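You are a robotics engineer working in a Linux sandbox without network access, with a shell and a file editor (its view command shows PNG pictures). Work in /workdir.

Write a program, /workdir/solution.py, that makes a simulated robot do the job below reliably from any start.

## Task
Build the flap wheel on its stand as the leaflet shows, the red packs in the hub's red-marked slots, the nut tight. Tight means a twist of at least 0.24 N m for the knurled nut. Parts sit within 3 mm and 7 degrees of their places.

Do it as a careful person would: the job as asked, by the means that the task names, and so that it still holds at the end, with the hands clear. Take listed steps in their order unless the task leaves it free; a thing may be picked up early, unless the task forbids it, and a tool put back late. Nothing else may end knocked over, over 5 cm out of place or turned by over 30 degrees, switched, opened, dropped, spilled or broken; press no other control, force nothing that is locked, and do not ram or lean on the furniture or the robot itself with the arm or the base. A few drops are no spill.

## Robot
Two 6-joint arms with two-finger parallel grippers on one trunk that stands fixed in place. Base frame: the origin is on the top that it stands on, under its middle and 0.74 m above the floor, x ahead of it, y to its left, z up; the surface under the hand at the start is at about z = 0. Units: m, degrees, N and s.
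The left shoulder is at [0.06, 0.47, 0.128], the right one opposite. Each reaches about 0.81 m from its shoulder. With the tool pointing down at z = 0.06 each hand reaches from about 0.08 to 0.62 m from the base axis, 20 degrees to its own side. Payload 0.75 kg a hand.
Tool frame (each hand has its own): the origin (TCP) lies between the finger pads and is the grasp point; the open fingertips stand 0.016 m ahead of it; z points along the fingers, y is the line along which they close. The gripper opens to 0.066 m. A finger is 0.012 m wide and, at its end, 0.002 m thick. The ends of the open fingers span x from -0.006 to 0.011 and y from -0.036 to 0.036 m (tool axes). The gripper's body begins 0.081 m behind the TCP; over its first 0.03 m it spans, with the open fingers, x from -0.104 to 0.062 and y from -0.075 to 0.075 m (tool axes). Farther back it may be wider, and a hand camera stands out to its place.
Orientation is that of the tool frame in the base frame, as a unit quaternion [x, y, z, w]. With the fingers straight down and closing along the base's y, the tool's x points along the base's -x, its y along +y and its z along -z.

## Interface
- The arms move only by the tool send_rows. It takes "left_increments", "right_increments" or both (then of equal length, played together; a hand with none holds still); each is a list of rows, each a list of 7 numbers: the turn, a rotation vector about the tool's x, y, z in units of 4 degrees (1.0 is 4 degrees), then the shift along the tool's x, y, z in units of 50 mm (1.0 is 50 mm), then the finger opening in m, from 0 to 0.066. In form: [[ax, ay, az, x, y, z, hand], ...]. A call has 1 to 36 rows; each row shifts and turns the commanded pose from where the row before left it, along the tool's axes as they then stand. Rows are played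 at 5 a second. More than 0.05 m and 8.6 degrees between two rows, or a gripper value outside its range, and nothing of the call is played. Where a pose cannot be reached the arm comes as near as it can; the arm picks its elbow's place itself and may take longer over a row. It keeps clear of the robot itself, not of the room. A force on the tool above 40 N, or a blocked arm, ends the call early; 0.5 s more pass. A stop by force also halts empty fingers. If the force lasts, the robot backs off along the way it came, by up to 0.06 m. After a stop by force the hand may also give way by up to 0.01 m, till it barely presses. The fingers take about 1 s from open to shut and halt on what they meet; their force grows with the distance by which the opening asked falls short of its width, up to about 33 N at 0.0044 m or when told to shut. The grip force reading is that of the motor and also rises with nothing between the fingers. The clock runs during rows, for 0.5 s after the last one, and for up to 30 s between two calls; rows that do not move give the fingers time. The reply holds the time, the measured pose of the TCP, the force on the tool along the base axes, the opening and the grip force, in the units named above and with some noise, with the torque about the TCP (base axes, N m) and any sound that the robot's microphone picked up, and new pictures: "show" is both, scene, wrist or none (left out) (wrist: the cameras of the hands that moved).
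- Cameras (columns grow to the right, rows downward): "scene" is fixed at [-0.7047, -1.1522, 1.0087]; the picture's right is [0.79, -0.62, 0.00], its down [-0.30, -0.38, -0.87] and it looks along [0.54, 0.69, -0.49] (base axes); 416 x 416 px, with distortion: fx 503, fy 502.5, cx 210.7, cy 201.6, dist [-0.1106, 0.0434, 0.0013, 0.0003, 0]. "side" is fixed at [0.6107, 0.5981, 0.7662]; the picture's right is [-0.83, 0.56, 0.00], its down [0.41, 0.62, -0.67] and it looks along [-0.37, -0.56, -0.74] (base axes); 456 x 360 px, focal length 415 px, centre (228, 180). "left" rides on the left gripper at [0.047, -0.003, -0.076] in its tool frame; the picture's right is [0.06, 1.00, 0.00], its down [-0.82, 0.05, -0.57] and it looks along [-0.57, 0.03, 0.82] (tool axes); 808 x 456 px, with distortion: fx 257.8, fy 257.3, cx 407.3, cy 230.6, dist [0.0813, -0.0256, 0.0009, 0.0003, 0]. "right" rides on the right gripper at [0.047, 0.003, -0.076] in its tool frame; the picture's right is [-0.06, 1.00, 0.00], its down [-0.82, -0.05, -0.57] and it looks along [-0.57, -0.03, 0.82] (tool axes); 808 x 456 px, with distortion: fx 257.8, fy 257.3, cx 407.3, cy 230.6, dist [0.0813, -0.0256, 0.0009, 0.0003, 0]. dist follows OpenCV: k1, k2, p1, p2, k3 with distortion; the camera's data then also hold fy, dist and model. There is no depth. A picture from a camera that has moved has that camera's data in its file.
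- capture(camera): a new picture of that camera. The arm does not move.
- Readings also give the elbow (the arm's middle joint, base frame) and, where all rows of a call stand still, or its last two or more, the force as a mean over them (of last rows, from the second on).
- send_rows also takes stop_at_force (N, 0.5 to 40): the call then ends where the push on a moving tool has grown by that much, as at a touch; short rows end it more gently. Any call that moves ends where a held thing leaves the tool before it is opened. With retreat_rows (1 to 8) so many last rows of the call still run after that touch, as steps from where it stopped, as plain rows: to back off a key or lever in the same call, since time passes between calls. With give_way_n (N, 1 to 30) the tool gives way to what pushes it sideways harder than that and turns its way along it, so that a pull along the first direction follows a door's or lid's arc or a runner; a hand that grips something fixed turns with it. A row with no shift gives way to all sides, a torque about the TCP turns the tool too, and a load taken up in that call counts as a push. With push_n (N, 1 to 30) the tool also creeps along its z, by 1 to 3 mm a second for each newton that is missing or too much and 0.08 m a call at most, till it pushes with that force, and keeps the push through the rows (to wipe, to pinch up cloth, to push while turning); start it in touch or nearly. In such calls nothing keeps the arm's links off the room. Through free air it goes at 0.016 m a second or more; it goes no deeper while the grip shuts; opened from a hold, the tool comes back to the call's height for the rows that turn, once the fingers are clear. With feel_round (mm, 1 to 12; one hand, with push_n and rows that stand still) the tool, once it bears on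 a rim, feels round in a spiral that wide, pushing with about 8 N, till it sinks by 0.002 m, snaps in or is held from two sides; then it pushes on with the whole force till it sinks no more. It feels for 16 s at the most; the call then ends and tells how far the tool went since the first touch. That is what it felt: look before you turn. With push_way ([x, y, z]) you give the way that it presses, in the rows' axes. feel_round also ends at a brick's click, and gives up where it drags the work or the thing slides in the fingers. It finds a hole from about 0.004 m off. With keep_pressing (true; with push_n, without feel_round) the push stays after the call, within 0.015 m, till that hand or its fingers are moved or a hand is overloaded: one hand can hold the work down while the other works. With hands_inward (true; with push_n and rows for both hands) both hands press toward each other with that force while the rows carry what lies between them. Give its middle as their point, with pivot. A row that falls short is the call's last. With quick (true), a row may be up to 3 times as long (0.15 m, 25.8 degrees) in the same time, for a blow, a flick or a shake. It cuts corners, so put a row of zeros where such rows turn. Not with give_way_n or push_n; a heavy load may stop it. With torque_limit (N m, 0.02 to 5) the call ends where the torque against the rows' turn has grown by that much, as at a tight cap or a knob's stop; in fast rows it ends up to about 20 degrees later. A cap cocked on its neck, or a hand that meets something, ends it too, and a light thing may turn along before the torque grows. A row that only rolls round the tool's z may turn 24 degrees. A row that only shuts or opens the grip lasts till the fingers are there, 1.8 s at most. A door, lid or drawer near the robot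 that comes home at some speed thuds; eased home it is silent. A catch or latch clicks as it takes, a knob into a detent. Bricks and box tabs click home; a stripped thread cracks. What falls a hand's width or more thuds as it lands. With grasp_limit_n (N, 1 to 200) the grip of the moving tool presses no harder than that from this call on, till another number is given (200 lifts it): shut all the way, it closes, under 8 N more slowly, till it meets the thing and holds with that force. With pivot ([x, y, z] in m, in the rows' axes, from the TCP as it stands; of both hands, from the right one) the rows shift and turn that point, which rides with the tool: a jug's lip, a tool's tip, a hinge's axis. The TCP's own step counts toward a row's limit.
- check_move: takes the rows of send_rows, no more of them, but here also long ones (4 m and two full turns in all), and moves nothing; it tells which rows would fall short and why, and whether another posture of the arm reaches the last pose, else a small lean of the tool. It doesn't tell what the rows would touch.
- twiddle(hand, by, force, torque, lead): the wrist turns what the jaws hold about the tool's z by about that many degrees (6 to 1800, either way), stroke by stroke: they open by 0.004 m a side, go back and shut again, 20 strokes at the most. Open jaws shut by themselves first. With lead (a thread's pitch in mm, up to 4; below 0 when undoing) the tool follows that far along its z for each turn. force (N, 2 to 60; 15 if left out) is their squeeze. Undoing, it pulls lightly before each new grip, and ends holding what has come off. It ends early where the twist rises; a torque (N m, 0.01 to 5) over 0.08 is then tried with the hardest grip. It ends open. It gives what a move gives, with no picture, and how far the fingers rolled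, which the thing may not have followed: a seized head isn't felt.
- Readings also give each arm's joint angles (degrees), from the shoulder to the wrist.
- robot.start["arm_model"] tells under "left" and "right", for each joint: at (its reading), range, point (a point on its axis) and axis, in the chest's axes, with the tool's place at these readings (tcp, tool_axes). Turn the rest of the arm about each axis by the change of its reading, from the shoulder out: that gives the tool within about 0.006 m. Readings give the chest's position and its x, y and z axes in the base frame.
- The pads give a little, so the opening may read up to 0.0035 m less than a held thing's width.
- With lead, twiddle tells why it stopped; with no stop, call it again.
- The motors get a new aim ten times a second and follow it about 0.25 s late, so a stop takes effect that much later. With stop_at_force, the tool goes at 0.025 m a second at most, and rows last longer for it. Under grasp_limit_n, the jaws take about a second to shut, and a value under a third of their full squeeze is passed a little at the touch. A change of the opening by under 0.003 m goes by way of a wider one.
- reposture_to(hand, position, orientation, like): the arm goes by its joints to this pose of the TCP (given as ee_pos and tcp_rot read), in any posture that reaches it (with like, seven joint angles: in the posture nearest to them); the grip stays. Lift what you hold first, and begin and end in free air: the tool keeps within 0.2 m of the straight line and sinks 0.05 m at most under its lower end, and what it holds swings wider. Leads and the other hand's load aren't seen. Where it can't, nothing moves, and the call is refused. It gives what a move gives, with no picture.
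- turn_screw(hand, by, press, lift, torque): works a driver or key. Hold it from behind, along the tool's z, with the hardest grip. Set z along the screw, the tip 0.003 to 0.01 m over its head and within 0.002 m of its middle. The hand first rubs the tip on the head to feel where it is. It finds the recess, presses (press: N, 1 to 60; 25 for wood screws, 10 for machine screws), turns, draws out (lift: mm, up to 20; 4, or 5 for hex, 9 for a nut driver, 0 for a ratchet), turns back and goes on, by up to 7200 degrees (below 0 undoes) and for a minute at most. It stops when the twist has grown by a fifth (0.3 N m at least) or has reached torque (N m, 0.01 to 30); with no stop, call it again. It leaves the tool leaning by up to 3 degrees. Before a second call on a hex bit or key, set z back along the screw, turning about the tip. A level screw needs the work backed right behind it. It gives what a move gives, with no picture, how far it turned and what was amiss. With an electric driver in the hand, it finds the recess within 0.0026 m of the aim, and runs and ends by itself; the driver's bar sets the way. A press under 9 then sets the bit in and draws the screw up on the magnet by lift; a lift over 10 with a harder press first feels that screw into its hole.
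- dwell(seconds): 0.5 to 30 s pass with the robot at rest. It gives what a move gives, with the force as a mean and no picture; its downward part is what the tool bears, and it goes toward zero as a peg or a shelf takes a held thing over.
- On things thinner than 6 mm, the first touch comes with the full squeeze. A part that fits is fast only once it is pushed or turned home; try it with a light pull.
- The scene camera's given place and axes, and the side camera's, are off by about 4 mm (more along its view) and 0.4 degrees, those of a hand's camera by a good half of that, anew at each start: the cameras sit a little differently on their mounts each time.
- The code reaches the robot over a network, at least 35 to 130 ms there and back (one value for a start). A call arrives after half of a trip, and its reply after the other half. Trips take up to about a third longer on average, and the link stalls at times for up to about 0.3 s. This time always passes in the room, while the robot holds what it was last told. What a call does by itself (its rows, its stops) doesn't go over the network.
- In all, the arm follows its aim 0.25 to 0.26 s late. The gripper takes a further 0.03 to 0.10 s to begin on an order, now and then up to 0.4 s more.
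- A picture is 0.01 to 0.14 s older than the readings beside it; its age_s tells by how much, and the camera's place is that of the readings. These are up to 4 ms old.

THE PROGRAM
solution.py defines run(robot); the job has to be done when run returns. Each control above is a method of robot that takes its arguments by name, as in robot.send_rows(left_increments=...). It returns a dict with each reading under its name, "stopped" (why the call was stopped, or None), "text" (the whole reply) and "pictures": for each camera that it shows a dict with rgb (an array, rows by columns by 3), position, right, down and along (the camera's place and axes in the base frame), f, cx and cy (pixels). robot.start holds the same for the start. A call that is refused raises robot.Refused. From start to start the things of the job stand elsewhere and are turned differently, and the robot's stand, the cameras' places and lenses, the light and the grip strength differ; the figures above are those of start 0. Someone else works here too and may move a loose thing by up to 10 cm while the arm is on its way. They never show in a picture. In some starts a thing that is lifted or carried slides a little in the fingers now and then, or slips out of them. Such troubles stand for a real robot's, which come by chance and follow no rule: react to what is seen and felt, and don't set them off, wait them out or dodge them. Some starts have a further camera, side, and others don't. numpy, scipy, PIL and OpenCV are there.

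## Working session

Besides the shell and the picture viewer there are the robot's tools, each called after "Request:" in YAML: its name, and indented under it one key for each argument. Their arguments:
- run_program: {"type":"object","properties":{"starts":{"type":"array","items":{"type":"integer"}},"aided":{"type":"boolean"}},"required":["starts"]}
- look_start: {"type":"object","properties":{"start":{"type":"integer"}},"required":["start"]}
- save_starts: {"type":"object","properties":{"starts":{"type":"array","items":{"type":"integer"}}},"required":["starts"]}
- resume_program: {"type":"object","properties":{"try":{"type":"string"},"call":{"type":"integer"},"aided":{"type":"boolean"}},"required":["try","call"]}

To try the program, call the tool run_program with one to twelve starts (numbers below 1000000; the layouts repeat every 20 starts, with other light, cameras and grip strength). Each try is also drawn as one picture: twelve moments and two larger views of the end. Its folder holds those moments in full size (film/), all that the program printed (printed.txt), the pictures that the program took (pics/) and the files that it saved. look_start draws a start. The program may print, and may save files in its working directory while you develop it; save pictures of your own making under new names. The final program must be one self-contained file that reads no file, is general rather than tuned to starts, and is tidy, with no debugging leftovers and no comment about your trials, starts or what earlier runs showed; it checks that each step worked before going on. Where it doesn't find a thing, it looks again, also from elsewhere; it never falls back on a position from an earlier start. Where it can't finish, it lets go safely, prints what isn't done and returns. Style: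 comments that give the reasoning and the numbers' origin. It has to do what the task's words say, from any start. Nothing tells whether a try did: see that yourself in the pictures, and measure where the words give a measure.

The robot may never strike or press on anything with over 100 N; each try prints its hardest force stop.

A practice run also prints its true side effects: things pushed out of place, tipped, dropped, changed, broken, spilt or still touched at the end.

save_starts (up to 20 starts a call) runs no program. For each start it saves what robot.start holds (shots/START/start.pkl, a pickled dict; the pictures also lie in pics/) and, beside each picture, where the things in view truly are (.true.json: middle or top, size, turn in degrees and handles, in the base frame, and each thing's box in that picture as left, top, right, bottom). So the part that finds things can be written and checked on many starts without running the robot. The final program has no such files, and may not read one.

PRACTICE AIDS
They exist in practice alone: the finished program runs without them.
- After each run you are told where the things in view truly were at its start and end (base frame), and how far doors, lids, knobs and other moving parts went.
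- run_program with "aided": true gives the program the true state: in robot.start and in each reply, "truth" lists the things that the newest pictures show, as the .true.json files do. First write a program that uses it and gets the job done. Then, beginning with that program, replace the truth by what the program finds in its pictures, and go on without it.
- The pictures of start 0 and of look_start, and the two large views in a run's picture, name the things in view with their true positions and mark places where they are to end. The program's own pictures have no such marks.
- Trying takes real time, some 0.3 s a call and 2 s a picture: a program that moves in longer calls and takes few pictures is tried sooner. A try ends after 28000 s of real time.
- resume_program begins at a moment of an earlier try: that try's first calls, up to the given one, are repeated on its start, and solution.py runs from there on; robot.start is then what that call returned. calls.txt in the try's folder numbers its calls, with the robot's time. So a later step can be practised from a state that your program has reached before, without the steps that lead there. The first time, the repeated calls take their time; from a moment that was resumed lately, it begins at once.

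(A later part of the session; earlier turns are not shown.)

View /workdir/v/m0.png

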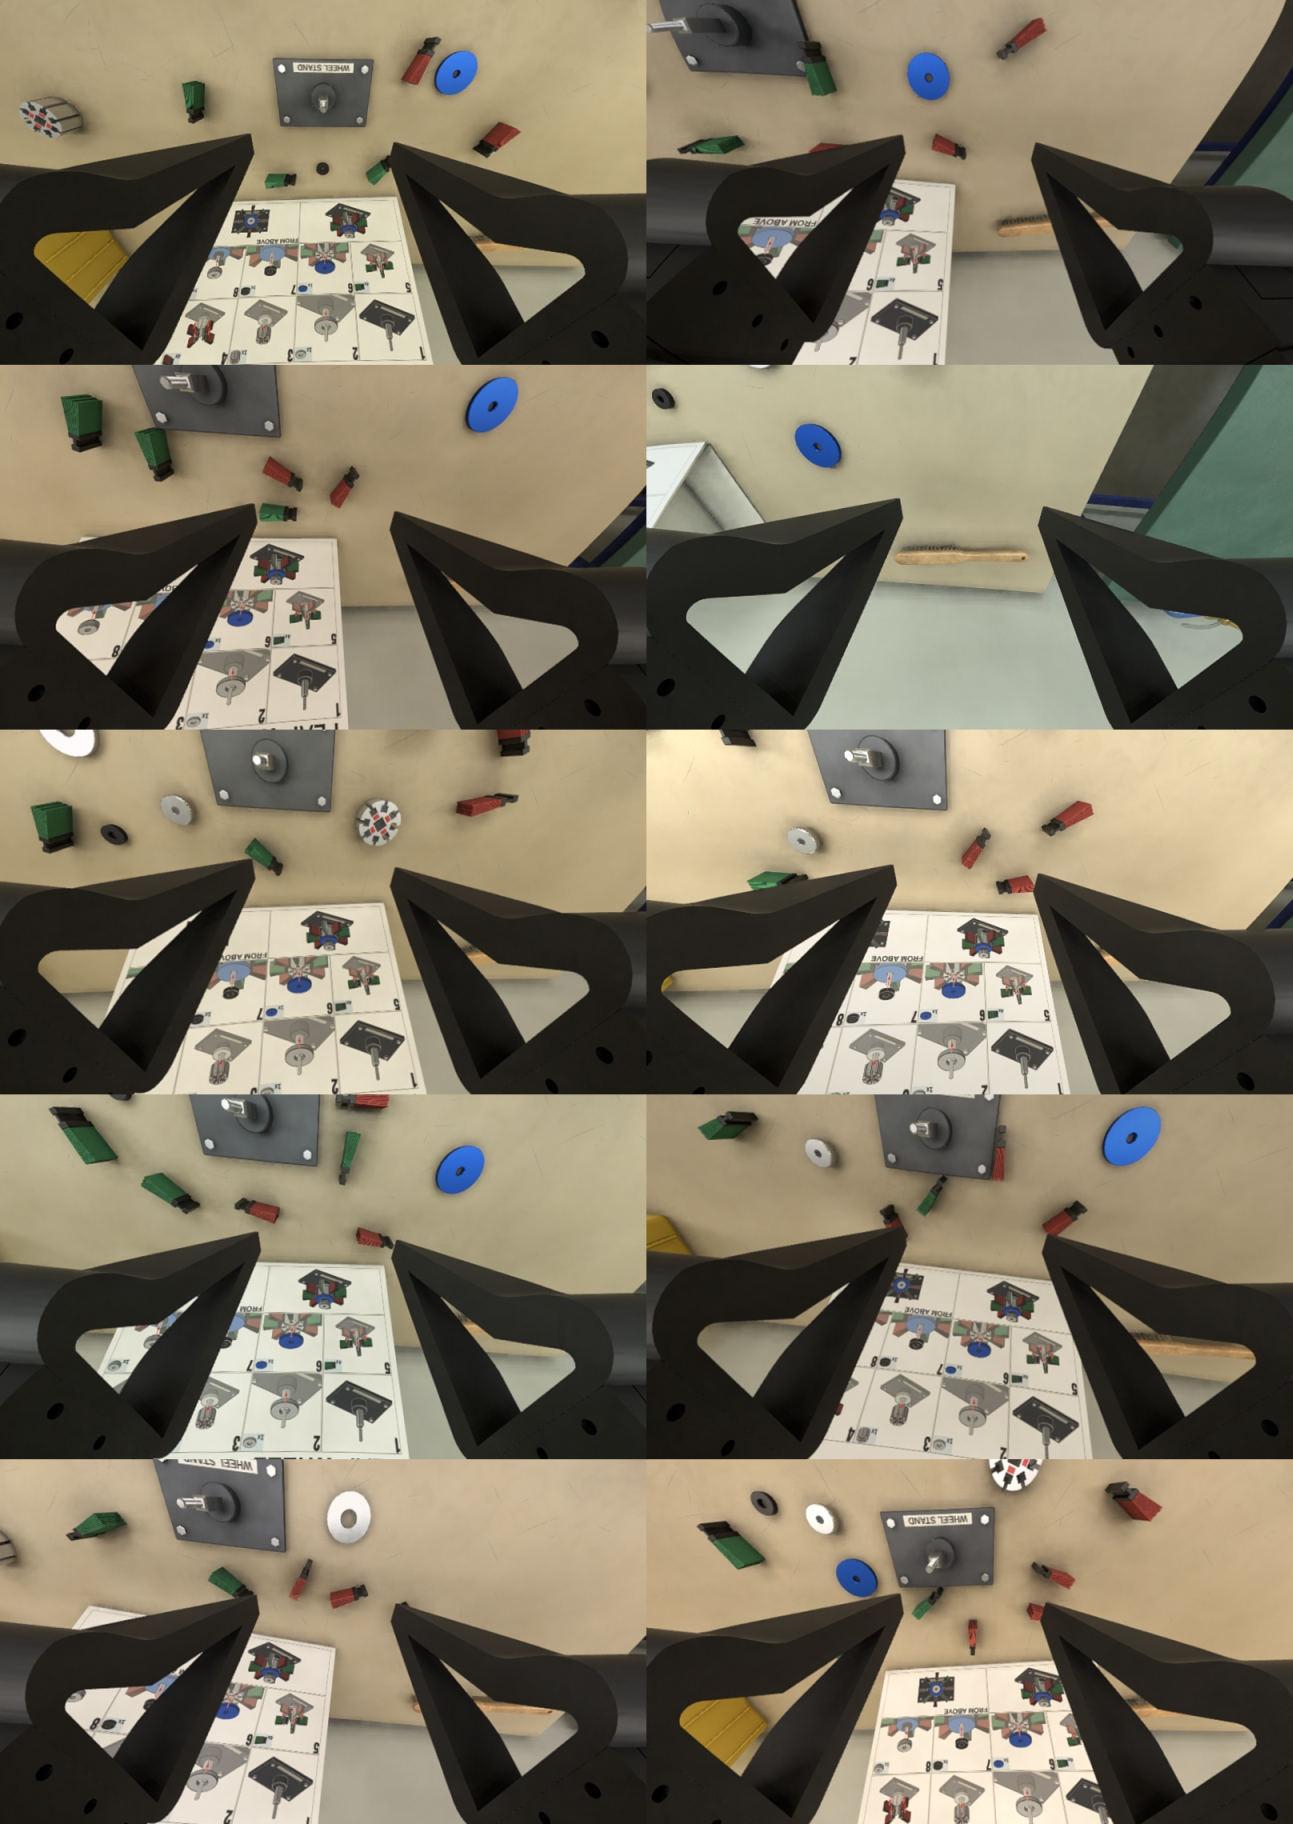

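```bash
mkdir -p /workdir/dev; cd /workdir; cat > dev/base.py <<'EOF'
import numpy as np, pickle, os, sys, time
from scipy.spatial.transform import Rotation as Rot
np.set_printoptions(precision=4, suppress=True, linewidth=160)
def down(yaw=0.0, pitch=0.0):
    """tool down; yaw about base z; pitch>0 tips fingers back toward the camera side"""
    R0=np.diag([-1.,1.,-1.])
    return Rot.from_euler('z',yaw,degrees=True).as_matrix()@Rot.from_euler('y',pitch,degrees=True).as_matrix()@R0
class Dev:
    def __init__(s, robot):
        s.r=robot; s.last=robot.start; s.log=[('start',{},robot.start)]
        s.cmd={h:s.meas(h) for h in ('left','right')}
        s.grip={h:0.066 for h in ('left','right')}
    def meas(s,h):
        return np.array(s.last[h+'_ee_pos']), Rot.from_quat(s.last[h+'_tcp_rot']).as_matrix()
    def call(s,name,**k):
        r=getattr(s.r,name)(**k); s.log.append((name,k,r))
        if 'left_ee_pos' in r: s.last=r
        return r
    def rows(s,h,p,R,g=None,step=0.03,turn=7,hold=2):
        p0,R0=s.cmd[h]; g=s.grip[h] if g is None else g
        rv=Rot.from_matrix(R0.T@R).as_rotvec()
        n=max(1,int(np.ceil(np.linalg.norm(p-p0)/step)),int(np.ceil(np.degrees(np.linalg.norm(rv))/turn)))
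        rows=[];Rc=R0
        for i in range(n):
            d=Rc.T@(p-p0)/n
            rows.append(list(np.degrees(rv)/n/4)+list(d/0.05)+[g])
            Rc=Rc@Rot.from_rotvec(rv/n).as_matrix()
        rows+=[[0]*6+[g]]*hold
        return [[float(x) for x in r] for r in rows]
    def go(s,h,p,R=None,g=None,show=None,tag='',step=0.03,turn=7,hold=2,**k):
        p=np.array(p,float); R=s.cmd[h][1] if R is None else R
        rows=s.rows(h,p,R,g,step,turn,hold)
        if show: k['show']=show
        while len(rows)>36:
            s.call('send_rows',**{h+'_increments':rows[:36]}); rows=rows[36:]
        r=s.call('send_rows',**{h+'_increments':rows},**k)
        s.cmd[h]=(p,R)
        if g is not None: s.grip[h]=g
        s.rep(h,tag,r)
        return r
    def rep(s,h,tag,r):
        pm,Rm=s.meas(h); p,R=s.cmd[h]
        print(f"[{len(s.log)-1}] {tag} {h} t={r['time_s']} cmd={p} err_mm={np.round((pm-p)*1e3,1)} rot_err={np.round(Rot.from_matrix(Rm@R.T).as_rotvec(degrees=True),1)} F={r[h+'_force']} w={r[h+'_gripper_width']} gf={r[h+'_grasp_force']} q={r[h+'_joint angles']} stop={r['stopped']}")
    def save(s):
        pickle.dump(s.log,open('log.pkl','wb'))
EOF
cat dev/base.py > solution.py; cat >> solution.py <<'EOF'
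def run(robot):
    d=Dev(robot)
    print(os.getcwd(), sys.version, os.cpu_count())
    print([t['name'] for t in robot.start.get('truth',[])])
    try:
        for i in range(3):
            r=d.go('left',*d.cmd['left'],tag='zero')
        print(r['text'])
        d.go('right',[0.30,-0.33,0.2],down(0))
        sx,sy=0.27,0.07
        d.go('left',[sx-0.05,sy,0.25],down(0,20),show='wrist',tag='stand')
        d.go('left',[sx,sy,0.19],down(0,35),show='wrist',tag='stand')
        d.go('left',[sx,sy,0.17],down(0,0),show='wrist',tag='stand')
        d.go('left',[sx-0.07,sy,0.12],down(0,0),show='wrist',tag='stand')
        d.go('left',[sx-0.05,sy,0.08],down(0,-15),show='wrist',tag='stand')
        d.go('left',[sx-0.05,sy+0.05,0.17],down(0,0),tag='')
        d.go('left',[0.367,0.388,0.10],down(0,0),show='wrist',tag='red')
        d.go('left',[0.367,0.388,0.06],down(-32,0),show='wrist',tag='red')
        d.go('left',[0.367,0.388,0.06],down(-32,30),show='wrist',tag='red')
        d.go('left',[0.367,0.388,0.06],down(58,0),show='wrist',tag='red')
        d.go('left',[0.265,0.293,0.06],down(0,0),show='wrist',tag='blue')
        d.go('left',[0.265,0.293,0.25],down(0,0),show='wrist',tag='')
        d.go('right',[0.334,-0.337,0.09],down(0,0),show='wrist',tag='hub')
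        d.go('right',[0.334,-0.337,0.06],down(0,35),show='wrist',tag='hub')
        d.go('right',[0.334,-0.337,0.06],down(0,0),show='wrist',tag='hub')
        d.go('right',[0.334,-0.337,0.12],down(0,0),tag='')
        d.go('right',[0.13,-0.124,0.12],down(0,0),show='wrist',tag='nut')
        d.go('right',[0.13,-0.124,0.04],down(0,0),show='wrist',tag='nut')
        d.go('right',[0.126,0.018,0.06],down(0,0),show='wrist',tag='flange')
        d.go('right',[0.126,-0.1,0.2],down(0,0),tag='')
        d.go('right',[0.36,0.0,0.25],down(0,-25),show='both',tag='leaflet')
    finally:
        d.save()
EOF
```

```text
(no output)
```

Request:
run_program:
  starts: [0]
  aided: true

```text
start 0: the program ran to its end; ended at 52 s after 25 calls; force stops 0; side effects: none; picture: runs/002_start0/film.png
truly, at the start (base frame, m): steel flange middle [0.126, 0.018, 0.004], turned -14.0 degrees; slotted hub middle [0.334, -0.337, 0.018], turned -46.0 degrees; red flap pack middle [0.248, 0.23, 0.018], turned -21.0 degrees; green flap pack middle [0.45, 0.007, 0.018], turned -86.0 degrees; red flap pack middle [0.367, 0.388, 0.018], turned 148.0 degrees; green flap pack middle [0.307, -0.111, 0.018], turned 165.0 degrees; red flap pack middle [0.089, 0.109, 0.018], turned 75.0 degrees; green flap pack middle [0.425, 0.201, 0.018], turned -40.0 degrees; red flap pack middle [0.131, 0.332, 0.018], turned 140.0 degrees; green flap pack middle [0.452, -0.208, 0.018], turned 8.0 degrees; blue cover plate middle [0.265, 0.293, 0.004], turned 179.0 degrees; black spacer middle [0.43, 0.089, 0.004], turned 3.0 degrees; knurled nut middle [0.13, -0.124, 0.009], turned 95.0 degrees; leaflet middle [0.602, 0.044, 0.133], turned -88.0 degrees
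truly, at the end (base frame, m): steel flange middle [0.126, 0.018, 0.004], turned -14.0 degrees; slotted hub middle [0.334, -0.337, 0.018], turned -46.0 degrees; red flap pack middle [0.248, 0.23, 0.018], turned -21.0 degrees; green flap pack middle [0.45, 0.007, 0.018], turned -86.0 degrees; red flap pack middle [0.367, 0.388, 0.018], turned 148.0 degrees; green flap pack middle [0.307, -0.111, 0.018], turned 165.0 degrees; red flap pack middle [0.089, 0.109, 0.018], turned 75.0 degrees; green flap pack middle [0.425, 0.201, 0.018], turned -40.0 degrees; red flap pack middle [0.131, 0.332, 0.018], turned 140.0 degrees; green flap pack middle [0.452, -0.208, 0.018], turned 8.0 degrees; blue cover plate middle [0.265, 0.293, 0.004], turned 179.0 degrees; black spacer middle [0.43, 0.089, 0.004], turned 3.0 degrees; knurled nut middle [0.13, -0.124, 0.009], turned 95.0 degrees; leaflet middle [0.602, 0.044, 0.133], turned -88.0 degrees
-4.2, 1.4, 0.4] w=0.0658 gf=0.1 q=[14.4, 1.5, 0.0, 122.1, 1.1, 56.1, -17.9] stop=None
[13] red left t=23.5 cmd=[0.367 0.388 0.06 ] err_mm=[-1.9 -0.2 -1.7] rot_err=[-1.   0.3  0.3] F=[-10.4, 3.8, 0.1] w=0.0658 gf=0.1 q=[18.6, 19.8, 0.0, 102.0, -5.6, 87.4, -11.6] stop=None
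[14] red left t=27.3 cmd=[0.367 0.388 0.06 ] err_mm=[-0.3 -0.5 -4.1] rot_err=[-0.9  0.8 -0. ] F=[9.8, -3.1, -3.0] w=0.0658 gf=0.1 q=[14.4, 2.5, 0.0, 121.9, 1.3, 56.3, 71.7] stop=None
[15] blue left t=30.1 cmd=[0.265 0.293 0.06 ] err_mm=[ 1.  -1.2 -1.8] rot_err=[-0.3  0.3  0.6] F=[6.4, -6.7, -2.1] w=0.0658 gf=0.1 q=[40.5, -5.8, 0.0, 131.4, 0.6, 54.6, 40.6] stop=None
[16]  left t=32.6 cmd=[0.265 0.293 0.25 ] err_mm=[-2.5 -0.5 -6.9] rot_err=[ 0.   0.9 -0.1] F=[0.9, -1.5, -4.6] w=0.0658 gf=0.2 q=[40.7, -16.5, 0.0, 104.6, 0.7, 92.6, 40.6] stop=None
[17] hub right t=34.4 cmd=[ 0.334 -0.337  0.09 ] err_mm=[-1.4  1.2  2.2] rot_err=[ 0.5 -0.2 -0.1] F=[0.1, 0.1, 4.3] w=0.0659 gf=0.1 q=[26.0, -4.3, 0.0, 122.0, 0.4, 61.9, 25.8] stop=None
[18] hub right t=36.4 cmd=[ 0.334 -0.337  0.06 ] err_mm=[-2.1  0.9  0.7] rot_err=[ 0.5 -0.1  0.1] F=[-8.7, -3.1, 0.3] w=0.0659 gf=0.0 q=[19.0, 19.9, 0.0, 103.6, 11.0, 89.9, 15.4] stop=None
[19] hub right t=38.4 cmd=[ 0.334 -0.337  0.06 ] err_mm=[ 0.1  0.6 -2. ] rot_err=[ 0.5  0.8 -0.1] F=[9.4, 4.1, -1.2] w=0.0659 gf=0.0 q=[25.5, 0.0, 0.0, 124.6, 1.0, 55.9, 24.9] stop=None
[20]  right t=39.8 cmd=[ 0.334 -0.337  0.12 ] err_mm=[-0.8  0.1 -5.3] rot_err=[ 0.5  1.  -0.1] F=[0.9, -0.3, -5.6] w=0.0659 gf=0.0 q=[25.4, -5.5, 0.0, 118.7, 0.9, 67.6, 25.1] stop=None
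[21] nut right t=42.8 cmd=[ 0.13  -0.124  0.12 ] err_mm=[ 1.5 -3.6  2.5] rot_err=[ 0.3 -0.3  0. ] F=[-1.2, -8.1, -2.3] w=0.0659 gf=0.0 q=[78.3, 1.5, 0.0, 108.9, -0.2, 69.2, 78.4] stop=None
[22] nut right t=44.4 cmd=[ 0.13  -0.124  0.04 ] err_mm=[2.2 2.1 3.9] rot_err=[ 0.6 -0.5  0. ] F=[0.1, 2.3, 3.7] w=0.0659 gf=0.0 q=[78.4, 9.2, 0.0, 115.6, -0.3, 54.6, 78.5] stop=None
[23] flange right t=46.4 cmd=[0.126 0.018 0.06 ] err_mm=[ 1.4 -2.   0.2] rot_err=[-0.1 -0.5  0. ] F=[-1.0, -13.0, -0.7] w=0.0659 gf=0.2 q=[82.3, 31.1, 0.0, 77.2, -0.5, 71.7, 82.4] stop=None
[24]  right t=48.8 cmd=[ 0.126 -0.1    0.2  ] err_mm=[-1.   2.7 -5.6] rot_err=[-0.5 -0.5  0. ] F=[1.4, 12.2, 0.3] w=0.0659 gf=0.0 q=[80.4, 4.1, 0.0, 91.3, -0.5, 84.9, 80.4] stop=None
[25] leaflet right t=51.6 cmd=[0.36 0.   0.25] err_mm=[0.  1.1 2.8] rot_err=[ 0.1  0.  -0.1] F=[-7.3, -17.0, -8.0] w=0.0659 gf=0.1 q=[65.4, 41.2, 0.0, 25.4, -22.9, 101.4, 58.4] stop=None
```

```bash
cd /workdir; ls runs/002_start0 runs/002_start0/pics | head -70; head -c 3800 runs/002_start0/printed.txt; head -5 runs/002_start0/calls.txt | cut -c1-300
```

```text
runs/002_start0:
calls.txt
film
film.png
log.pkl
pics
printed.txt
solution.py

runs/002_start0/pics:
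000_left.json
000_left.png
000_right.json
000_right.png
000_scene.json
000_scene.png
000_side.json
000_side.png
006_left.json
006_left.png
007_left.json
007_left.png
008_left.json
008_left.png
010_left.json
010_left.png
011_left.json
011_left.png
013_left.json
013_left.png
015_left.json
015_left.png
016_left.json
016_left.png
017_left.json
017_left.png
019_left.json
019_left.png
020_left.json
020_left.png
022_right.json
022_right.png
023_right.json
023_right.png
024_right.json
024_right.png
027_right.json
027_right.png
028_right.json
028_right.png
030_right.json
030_right.png
032_right.json
032_right.png
032_scene.json
032_scene.png
/workdir/runs/002_start0 3.13.15 (main, Aug  5 2026, 12:25:43) [GCC 15.3.0] 2
['steel flange', 'slotted hub', 'red flap pack', 'green flap pack', 'red flap pack', 'green flap pack', 'red flap pack', 'green flap pack', 'red flap pack', 'green flap pack', 'blue cover plate', 'black spacer', 'knurled nut', 'leaflet']
[1] zero left t=1.2 cmd=[0.277  0.0825 0.2923] err_mm=[0.  0.  0.1] rot_err=[0. 0. 0.] F=[-4.4, 8.6, -6.3] w=0.0658 gf=0.1 q=[60.8, 21.9, 0.0, 47.0, 0.0, 111.9, 60.5] stop=None
[2] zero left t=2.4 cmd=[0.277  0.0825 0.2923] err_mm=[0.  0.  0.1] rot_err=[-0.1  0.   0. ] F=[-4.0, 7.9, -6.4] w=0.0658 gf=0.1 q=[60.8, 21.9, 0.0, 47.0, 0.0, 112.0, 60.5] stop=None
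[3] zero left t=3.6 cmd=[0.277  0.0825 0.2923] err_mm=[ 0.  -0.1  0.2] rot_err=[-0.1  0.   0. ] F=[-3.1, 7.6, -5.7] w=0.0658 gf=0.0 q=[60.8, 21.9, 0.0, 47.0, 0.0, 112.0, 60.5] stop=None
time_s: 3.6
left_ee_pos: [0.277, 0.0824, 0.2925]
left_tcp_rot: [0.003, 1.0, 0.006, -0.003]
left_force: [-3.1, 7.6, -5.7]
left_mean force: [-3.98, 7.15, -5.65]
left_ft_torque: [-0.19, -0.12, 0.01]
left_gripper_width: 0.0658
left_grasp_force: 0.0
left_joint angles: [60.8, 21.9, 0.0, 47.0, 0.0, 112.0, 60.5]
left_elbow: [0.1445, 0.3252, 0.3825]
right_ee_pos: [0.3201, -0.148, 0.2563]
right_tcp_rot: [-0.002, 1.0, -0.004, -0.005]
right_force: [-3.1, -2.9, -1.9]
right_mean force: [-2.02, -2.66, -2.17]
right_ft_torque: [0.09, -0.1, 0.01]
right_gripper_width: 0.0659
right_grasp_force: 0.0
right_joint angles: [51.0, 11.9, 0.0, 69.1, 0.2, 99.8, 50.8]
right_elbow: [0.1337, -0.3783, 0.4076]
left joints allow a turn about the tool's z of: [230.0, -110.0]
chest position: [-0.0, 0.0002, 0.128]
chest axes: [[1.0, 0.0, 0.0], [0.0, 1.0, 0.0], [0.0, 0.0, 1.0]]
[4]  right t=6.0 cmd=[ 0.3  -0.33  0.2 ] err_mm=[ 0.6  0.8 -2.7] rot_err=[ 0.1  0.5 -0.1] F=[6.6, 4.9, 3.3] w=0.0659 gf=0.0 q=[30.1, -14.5, 0.0, 111.5, 0.4, 83.5, 30.1] stop=None
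[5] stand left t=7.6 cmd=[0.22 0.07 0.25] err_mm=[ 0.9 -1.4 -1.3] rot_err=[ 0.2 -0.2  0.1] F=[5.7, -11.2, 7.0] w=0.0658 gf=0.0 q=[60.3, 21.9, 0.0, 58.1, 18.2, 109.4, 65.1] stop=None
[6] stand left t=9.2 cmd=[0.27 0.07 0.19] err_mm=[2.1 1.2 1.6] rot_err=[-0.  -0.4  0.4] F=[-11.4, 12.6, -5.4] w=0.0658 gf=0.0 q=[50.7, 33.2, 0.0, 54.9, 28.6, 112.5, 57.3] stop=None
[7] stand left t=11.2 cmd=[0.27 0.07 0.17] err_mm=[ 1.4 -1.2 -6.7] rot_err=[ 0.6  0.5 -0.2] F=[8.5, -15.3, 2.8] w=0.0658 gf=0.2 q=[62.1, 19.7, 0.0, 75.5, 0.2, 85.5, 61.9] stop=None
[8] stand left t=12.8 cmd=[0.2  0.07 0.12] err_mm=[ 1.4  0.6 -7.1] rot_err=[ 0.7  0.2 -0.1] F=[3.1, -10.0, -2.1] w=0.0658 gf=0.1 q=[70.5, 15.9, 0.0, 91.1, 0.0, 73.8, 70.3] stop=None
[9] stand left t=14.5 cmd=[0.22 0.07 0.08] err_mm=[ 2.2 -0.7  6.2] rot_err=[-0.6 -0.1  0.5] F=[1.3, -1.6, 4.9] w=0.0658 gf=0.0 q=[74.5, 15.9, 0.0, 97.9, -16.2, 62.6, 82.0] stop=None
[10]  left t=16.3 cmd=[0.22 0.12 0.17] err_mm=[-1.4  0.3 -6.7] rot_err=[0.9 0.2 0. ] F=[-0.1, -0.6, -6.7] w=0.0658 gf=0.0 q=[65.7, 6.4, 0.0, 94.5, -0.2, 80.1, 65.8] stop=None
[11] red left t=19.5 cmd=[0.367 0.388 0.1  ] err_mm=[-1.8  0.3 -0.4] rot_err=[-0.6  0.3  0. ] F=[-3.4, 0.4, 2.8] w=0.0658 gf=0.0 q=[14.5, -2.5, 0.0, 118.3, 0.8, 64.3, 14.2] stop=None
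[12] red left t=21.5 cmd=[0.367 0.388 0.06 ] err_mm=[ 0.9 -0.4  0.6] rot_err=[-0.9 -0.1  0.3] F=[-4.2, 1.4, 0.4] w=0.0658 gf=0.1 q=[14.4, 1.5, 0.0, 122.1, 1.1, 56.1, -17.9] stop=None
[13] red left t=23.5 cmd=[0.367 0.388 0.06 ] err_mm=[-1.9 -0.2 -1.7] rot_err=[-1.   0.3  0.3] F=[-10.4, 3.8, 0.1] w=0.0658 gf=0.1 q=[18.6, 19.8, 0.0, 102.0, -5.6, 87.4, -11.6] stop=None
[14] red left t=27.3 cmd=[0.367 0.388 0.06 ] err_mm=[-0.3 -0.5 -4.1] rot_err=[-0.9  0.8 -0. ] F=[9.8, -3.1, -3.0] w=0.0658 gf=0.1 q=[14.4, 2.5, 0.0, 121.9, 1.3, 56.3, 71.7] stop=None
[15] blue left t=30.1 cmd=[0.265 0.293 0.06 ] err_mm=[ 1.  -1.2 -1.8] rot_err=[-0.3  0.3 1 1.2 s send_rows
2 2.4 s send_rows
3 3.6 s send_rows
4 6.0 s send_rows
5 7.6 s send_rows
```

```bash
cd /workdir; cat > dev/mont.py <<'EOF'
import sys,cv2,numpy as np
# usage: mont.py out cols scale x0,y0,x1,y1 files...
out,cols,sc,box=sys.argv[1],int(sys.argv[2]),float(sys.argv[3]),sys.argv[4]
ims=[]
for f in sys.argv[5:]:
    b=box
    if '@' in f: f,b=f.split('@')
    im=cv2.imread(f)
    if b!='-':
        x0,y0,x1,y1=map(int,b.split(',')); im=im[y0:y1,x0:x1]
    im=cv2.resize(im,None,fx=sc,fy=sc,interpolation=cv2.INTER_CUBIC if sc>1 else cv2.INTER_AREA)
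    cv2.putText(im,f.split('/')[-1][:-4],(3,14),0,.5,(0,255,255),1)
    ims.append(im)
H=max(i.shape[0] for i in ims);W=max(i.shape[1] for i in ims)
ims=[cv2.copyMakeBorder(i,0,H-i.shape[0],0,W-i.shape[1],0) for i in ims]
while len(ims)%cols: ims.append(np.zeros_like(ims[0]))
cv2.imwrite(out,np.vstack([np.hstack(ims[i:i+cols]) for i in range(0,len(ims),cols)]))
EOF
P=runs/002_start0/pics; python3 dev/mont.py v/a.png 2 1 - $P/007_left.png $P/008_left.png $P/010_left.png $P/011_left.png $P/015_left.png $P/016_left.png $P/023_right.png $P/024_right.png
```

```text
(no output)
```

View /workdir/v/a.png

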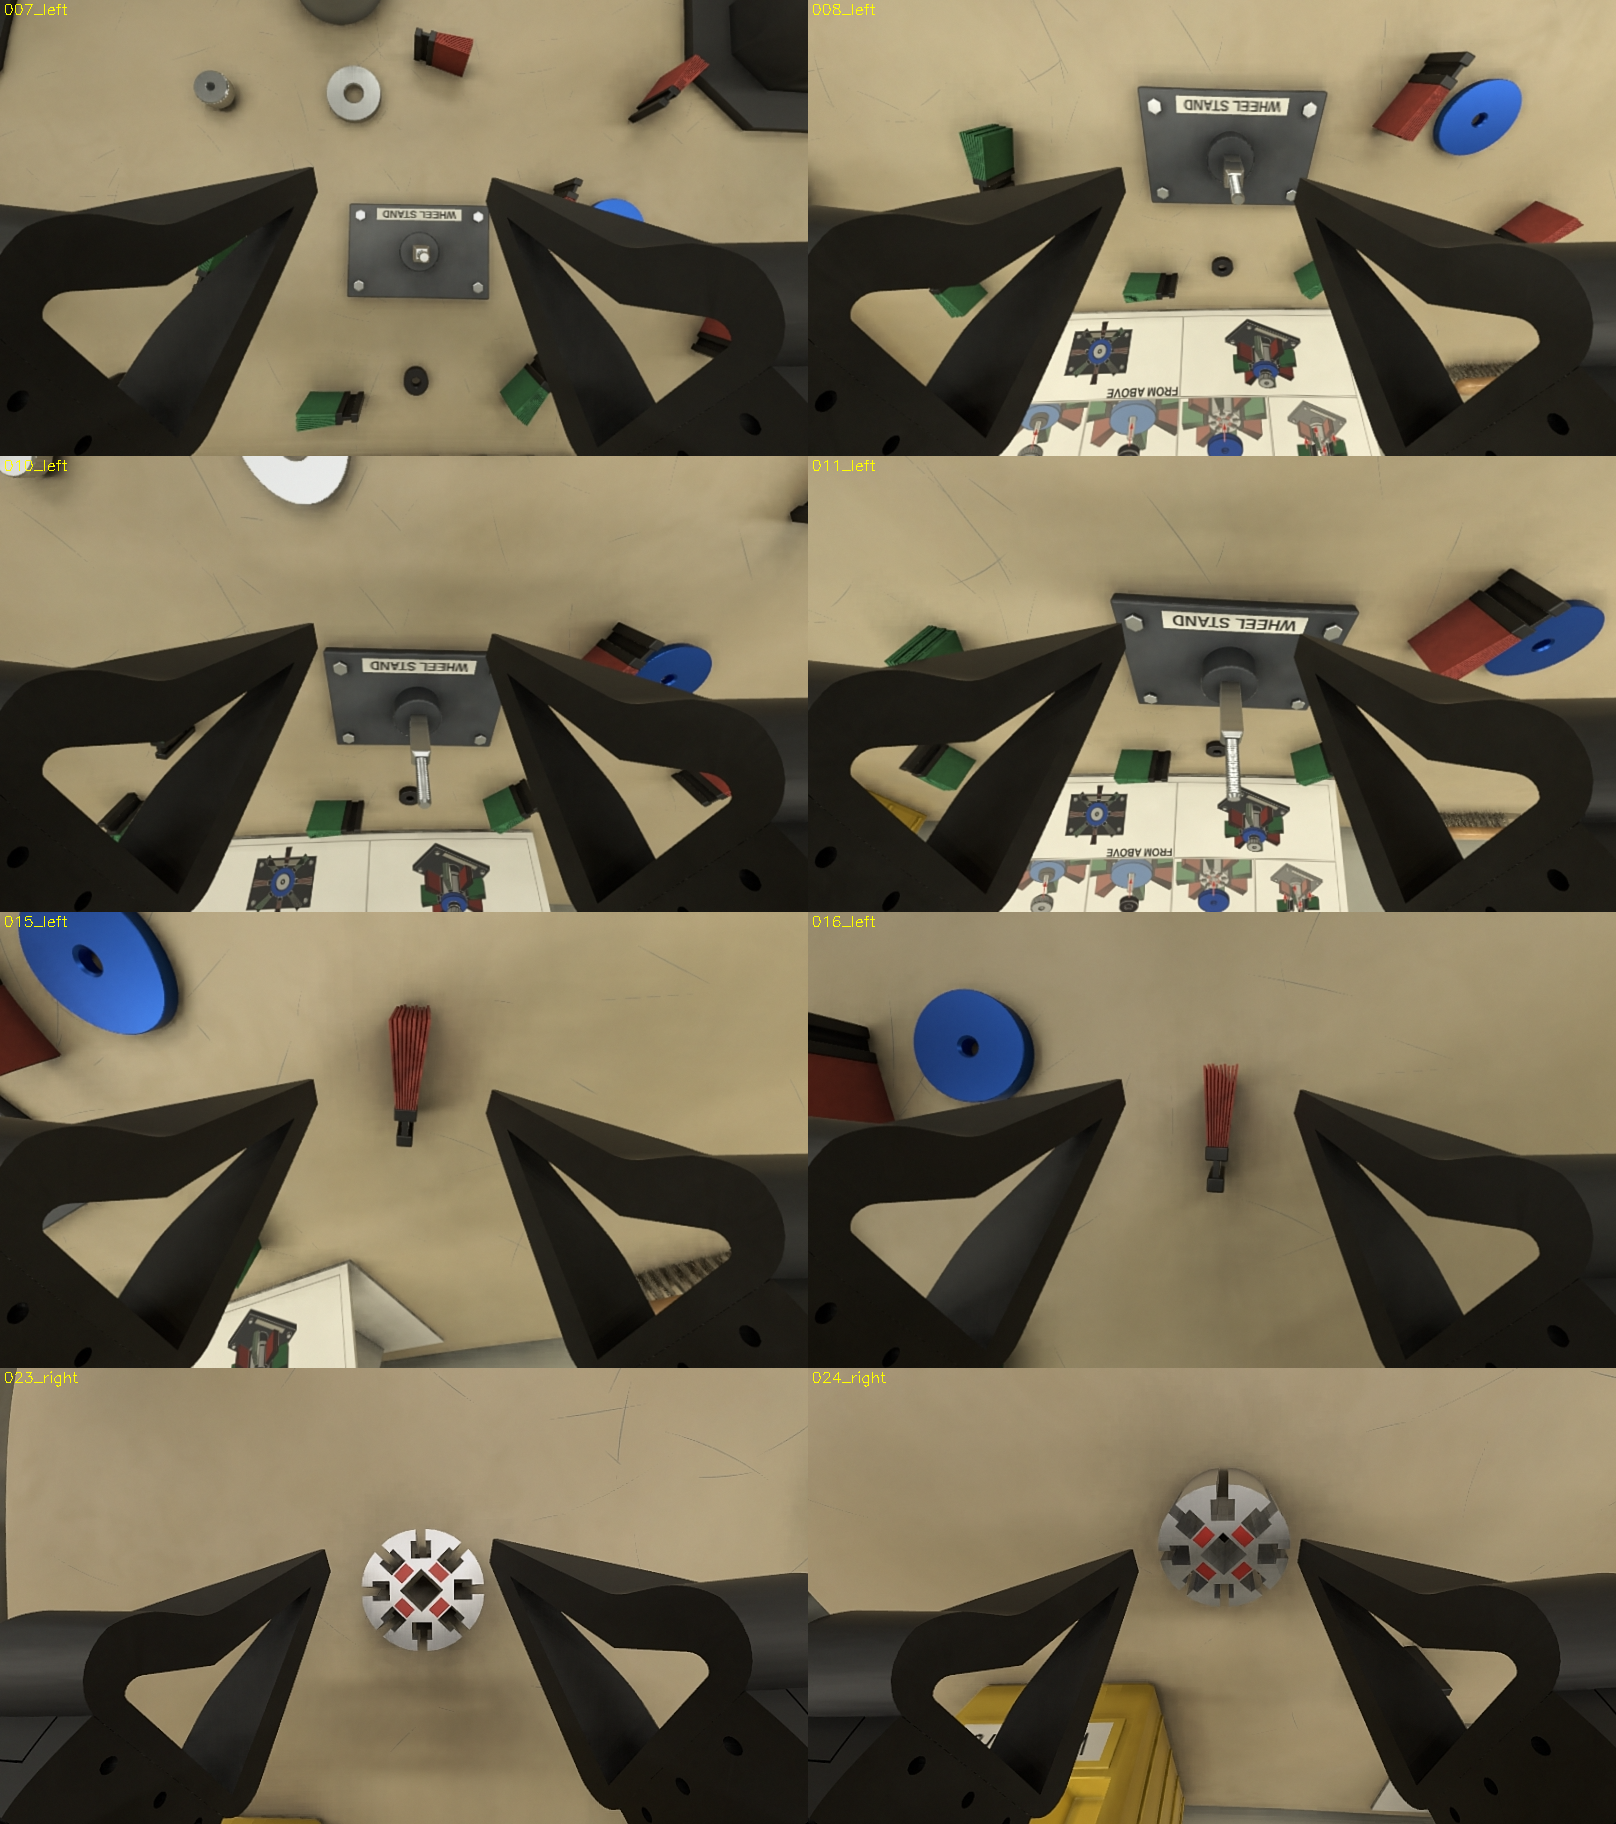

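```bash
cd /workdir; P=runs/002_start0/pics; python3 dev/mont.py v/a.png 3 3.5 - $P/023_right.png@345,145,505,305 $P/024_right.png@335,90,495,250 $P/016_left.png@330,135,490,295 $P/011_left.png@345,190,505,350 $P/028_right.png@330,100,490,260 $P/030_right.png@330,100,490,260 $P/017_left.png@330,100,490,260 $P/019_left.png@330,100,490,260 $P/010_left.png@340,210,500,370
```

```text
(no output)
```

View /workdir/v/a.png

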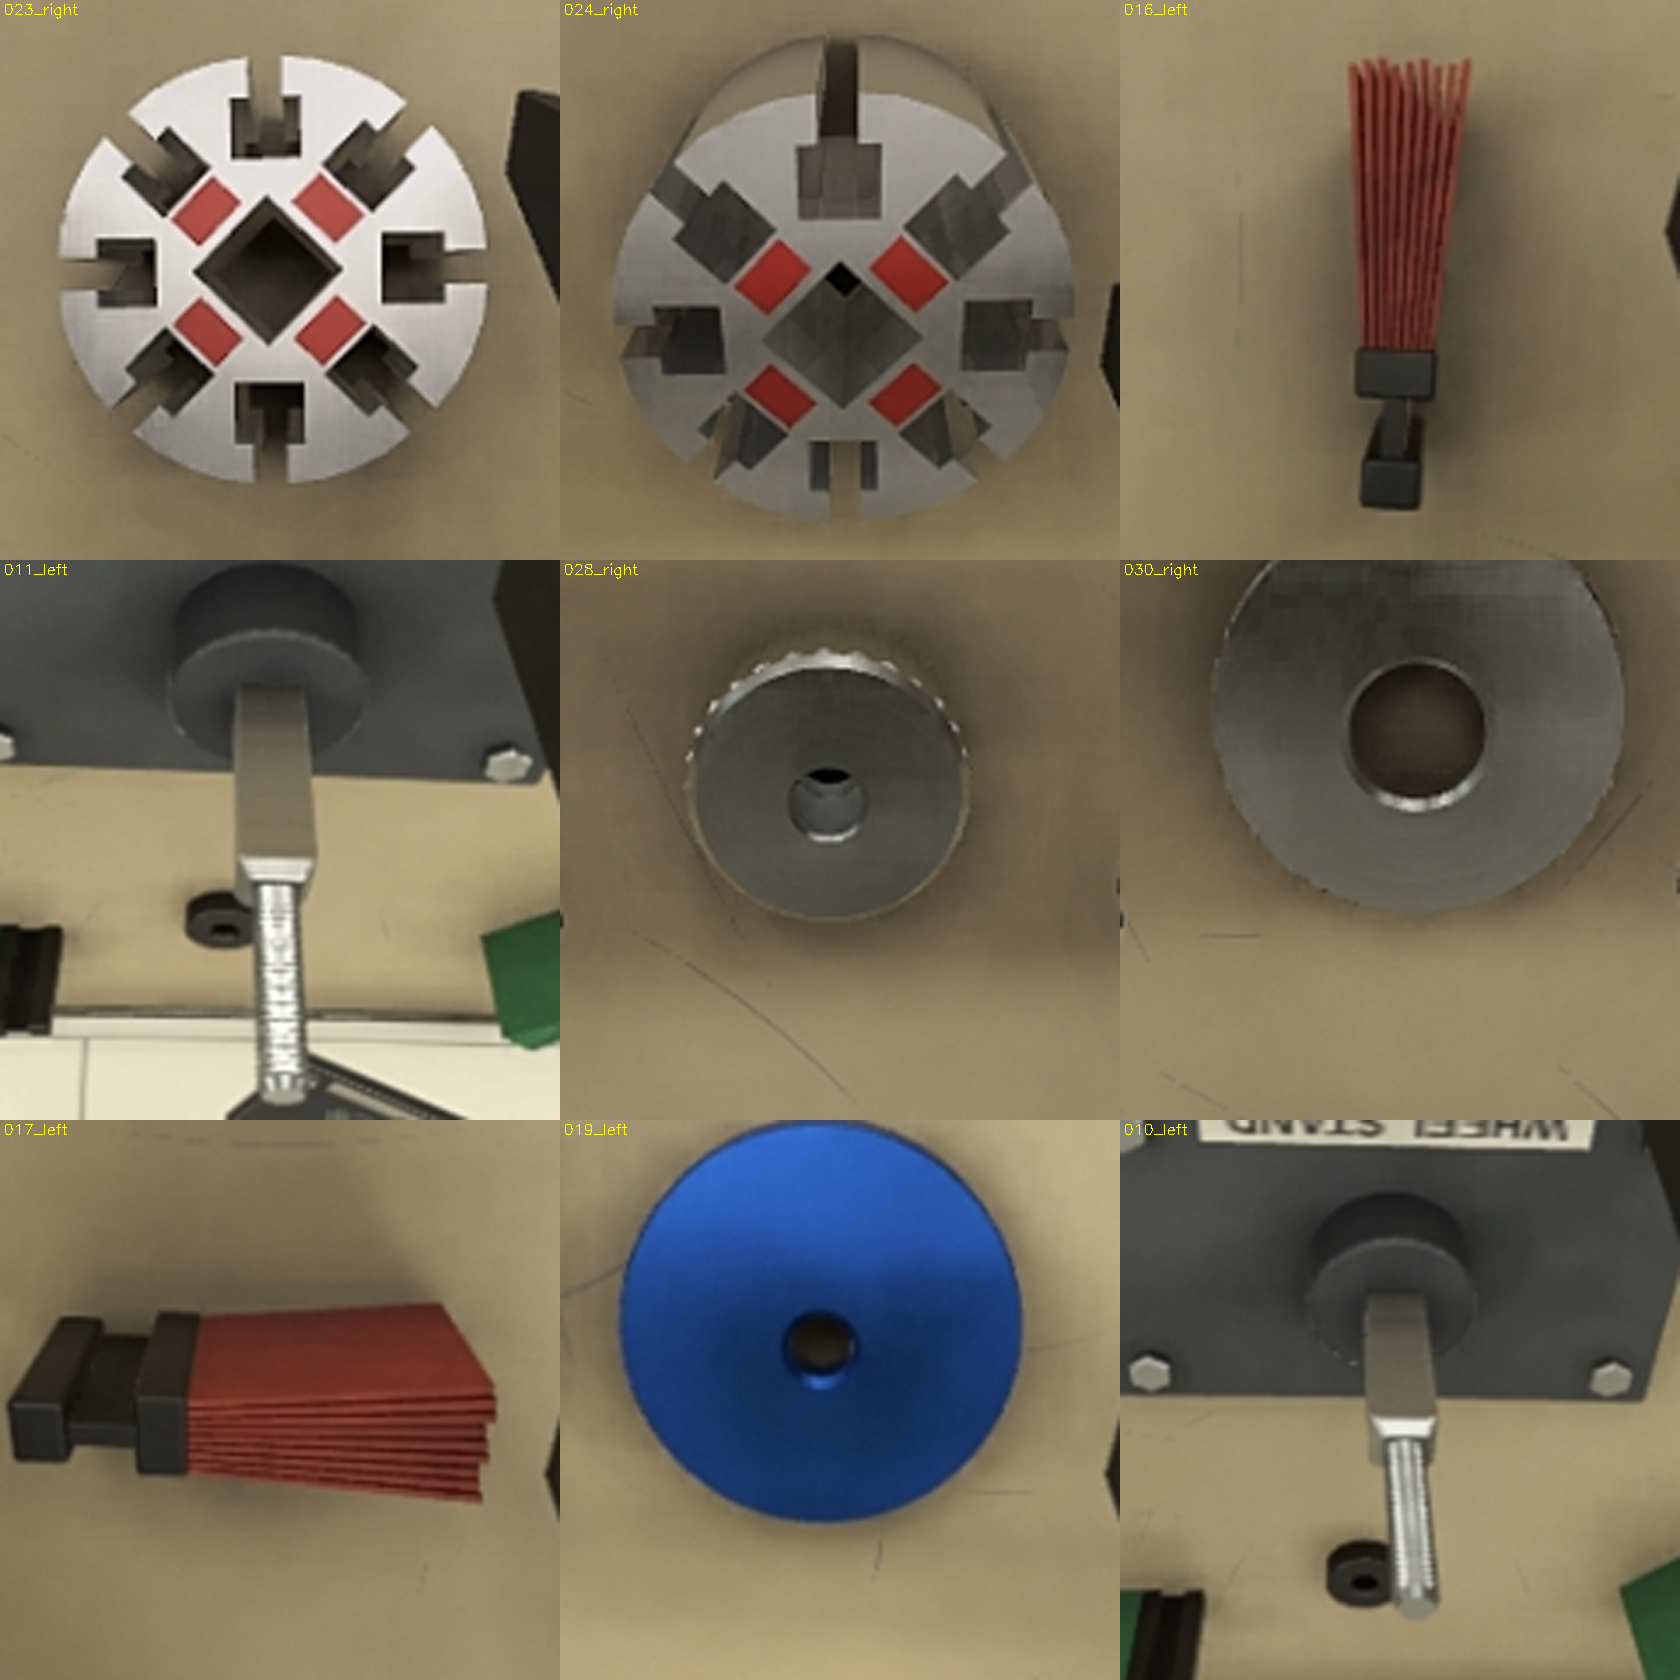

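```bash
cd /workdir; cat dev/base.py > solution.py; cat >> solution.py <<'EOF'
def run(robot):
    d=Dev(robot)
    try:
        d.go('left',[0.27,0.16,0.25],down(0))
        d.go('right',[0.25,-0.12,0.22],Rot.from_euler('z',90,degrees=True).as_matrix()@down(0,-45),show='both',tag='obs')
        d.go('left',[0.27,0.16,0.25],down(-90),show='wrist')
        d.call('capture',camera='right')
        d.go('left',[0.27,0.16,0.25],down(90),g=0.012,show='wrist')
        d.call('capture',camera='right')
        d.go('right',[0.25,-0.3,0.22],down(0,0))
        d.go('left',[0.2,0.2,0.15],down(0,25),g=0.066)
        for g in (0.066,0.05,0.035,0.02,0.01,0.0):
            d.go('left',[0.2,0.2,0.15],g=g,hold=6,show='wrist')
    finally:
        d.save()
EOF
```

```text
(no output)
```

Request:
run_program:
  starts: [0]

```text
start 0: the program ran to its end; ended at 37 s after 14 calls; force stops 0; side effects: none; picture: runs/003_start0/film.png
truly, at the start (base frame, m): steel flange middle [0.126, 0.018, 0.004], turned -14.0 degrees; slotted hub middle [0.334, -0.337, 0.018], turned -46.0 degrees; red flap pack middle [0.248, 0.23, 0.018], turned -21.0 degrees; green flap pack middle [0.45, 0.007, 0.018], turned -86.0 degrees; red flap pack middle [0.367, 0.388, 0.018], turned 148.0 degrees; green flap pack middle [0.307, -0.111, 0.018], turned 165.0 degrees; red flap pack middle [0.089, 0.109, 0.018], turned 75.0 degrees; green flap pack middle [0.425, 0.201, 0.018], turned -40.0 degrees; red flap pack middle [0.131, 0.332, 0.018], turned 140.0 degrees; green flap pack middle [0.452, -0.208, 0.018], turned 8.0 degrees; blue cover plate middle [0.265, 0.293, 0.004], turned 179.0 degrees; black spacer middle [0.43, 0.089, 0.004], turned 3.0 degrees; knurled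 nut middle [0.13, -0.124, 0.009], turned 95.0 degrees; leaflet middle [0.602, 0.044, 0.133], turned -88.0 degrees
truly, at the end (base frame, m): steel flange middle [0.126, 0.018, 0.004], turned -14.0 degrees; slotted hub middle [0.334, -0.337, 0.018], turned -46.0 degrees; red flap pack middle [0.248, 0.23, 0.018], turned -21.0 degrees; green flap pack middle [0.45, 0.007, 0.018], turned -86.0 degrees; red flap pack middle [0.367, 0.388, 0.018], turned 148.0 degrees; green flap pack middle [0.307, -0.111, 0.018], turned 165.0 degrees; red flap pack middle [0.089, 0.109, 0.018], turned 75.0 degrees; green flap pack middle [0.425, 0.201, 0.018], turned -40.0 degrees; red flap pack middle [0.131, 0.332, 0.018], turned 140.0 degrees; green flap pack middle [0.452, -0.208, 0.018], turned 8.0 degrees; blue cover plate middle [0.265, 0.293, 0.004], turned 179.0 degrees; black spacer middle [0.43, 0.089, 0.004], turned 3.0 degrees; knurled nut middle [0.13, -0.124, 0.009], turned 95.0 degrees; parts bin middle [0.58, -0.47, 0.063], turned -90.0 degrees; leaflet middle [0.602, 0.044, 0.133], turned -88.0 degrees
[1]  left t=1.6 cmd=[0.27 0.16 0.25] err_mm=[ 0.2 -1.5 -4.8] rot_err=[0.7 0.3 0. ] F=[7.7, -11.9, 5.7] w=0.0658 gf=0.0 q=[56.0, 3.8, 0.0, 82.1, 0.0, 94.9, 55.9] stop=None
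[2] obs right t=5.6 cmd=[ 0.25 -0.12  0.22] err_mm=[ 1.  -0.1 -1.6] rot_err=[-0.2 -0.1  0. ] F=[4.8, 6.2, 0.4] w=0.0659 gf=0.1 q=[47.6, -12.7, 0.0, 116.9, 40.2, 47.2, -62.9] stop=None
[3]  left t=9.2 cmd=[0.27 0.16 0.25] err_mm=[-0.4 -0.4 -3.9] rot_err=[0.4 0.4 0.4] F=[1.3, -1.6, -3.2] w=0.0658 gf=0.1 q=[55.9, 3.5, 0.0, 82.4, 0.1, 94.8, -33.7] stop=None
[5]  left t=15.6 cmd=[0.27 0.16 0.25] err_mm=[-0.4 -0.4 -3.1] rot_err=[ 0.4  0.4 -0.3] F=[1.8, -2.7, -0.9] w=0.0126 gf=0.1 q=[55.9, 3.4, 0.0, 82.3, 0.1, 94.8, 145.5] stop=None
[7]  right t=19.6 cmd=[ 0.25 -0.3   0.22] err_mm=[-2.8 -0.5  0.7] rot_err=[ 0.3 -0.2  0.3] F=[-4.9, -4.3, -4.9] w=0.0659 gf=0.0 q=[42.0, -20.4, 0.0, 112.2, 0.2, 87.9, 41.6] stop=None
[8]  left t=23.5 cmd=[0.2  0.2  0.15] err_mm=[1.4 0.  2.7] rot_err=[-0.8 -0.9  0.3] F=[-0.1, -0.8, 3.0] w=0.0659 gf=0.1 q=[50.1, 0.6, 0.0, 107.4, 19.0, 87.6, 46.8] stop=None
[9]  left t=25.5 cmd=[0.2  0.2  0.15] err_mm=[1.1 0.2 2.4] rot_err=[-0.8 -0.9  0.3] F=[2.2, -1.8, 2.0] w=0.0659 gf=0.0 q=[50.1, 0.6, 0.0, 107.4, 19.0, 87.6, 46.7] stop=None
[10]  left t=27.7 cmd=[0.2  0.2  0.15] err_mm=[0.8 0.3 2.4] rot_err=[-0.9 -0.7 -0. ] F=[-0.6, 0.3, 1.3] w=0.05 gf=0.0 q=[50.1, 0.6, 0.0, 107.5, 19.0, 87.7, 46.3] stop=None
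[11]  left t=29.9 cmd=[0.2  0.2  0.15] err_mm=[0.7 0.5 2.1] rot_err=[-0.8 -0.6 -0.1] F=[-2.1, 2.7, 0.4] w=0.0349 gf=0.1 q=[50.1, 0.7, 0.0, 107.5, 19.0, 87.7, 46.4] stop=None
[12]  left t=32.1 cmd=[0.2  0.2  0.15] err_mm=[0.1 0.3 2. ] rot_err=[-0.8 -0.4 -0.1] F=[-0.4, 1.5, 0.9] w=0.0199 gf=0.1 q=[50.1, 0.7, 0.0, 107.5, 19.2, 87.7, 46.4] stop=None
[13]  left t=34.3 cmd=[0.2  0.2  0.15] err_mm=[-0.3  0.7  2. ] rot_err=[-0.7 -0.3  0.1] F=[-3.4, 3.6, -1.0] w=0.0099 gf=0.1 q=[50.1, 0.7, 0.0, 107.5, 19.2, 87.9, 46.6] stop=None
[14]  left t=36.5 cmd=[0.2  0.2  0.15] err_mm=[-0.3  0.8  1.8] rot_err=[-0.6 -0.3  0.1] F=[-0.3, 1.2, 1.6] w=0.0 gf=25.8 q=[50.1, 0.7, 0.0, 107.5, 19.1, 87.9, 46.6] stop=None
```

```bash
cd /workdir; P=runs/003_start0/pics; ls $P | grep png | tr '\n' ' '; python3 dev/mont.py v/a.png 2 1 - $(ls $P/*right.png | tail -3) $(ls $P/*left.png | tail -4 | head -1) $(ls $P/*left.png | tail -2)
```

```text
000_left.png 000_right.png 000_scene.png 000_side.png 002_right.png 002_scene.png 003_left.png 004_right.png 005_left.png 007_right.png 011_left.png 012_left.png 013_left.png 015_left.png 016_left.png 017_left.png 
```

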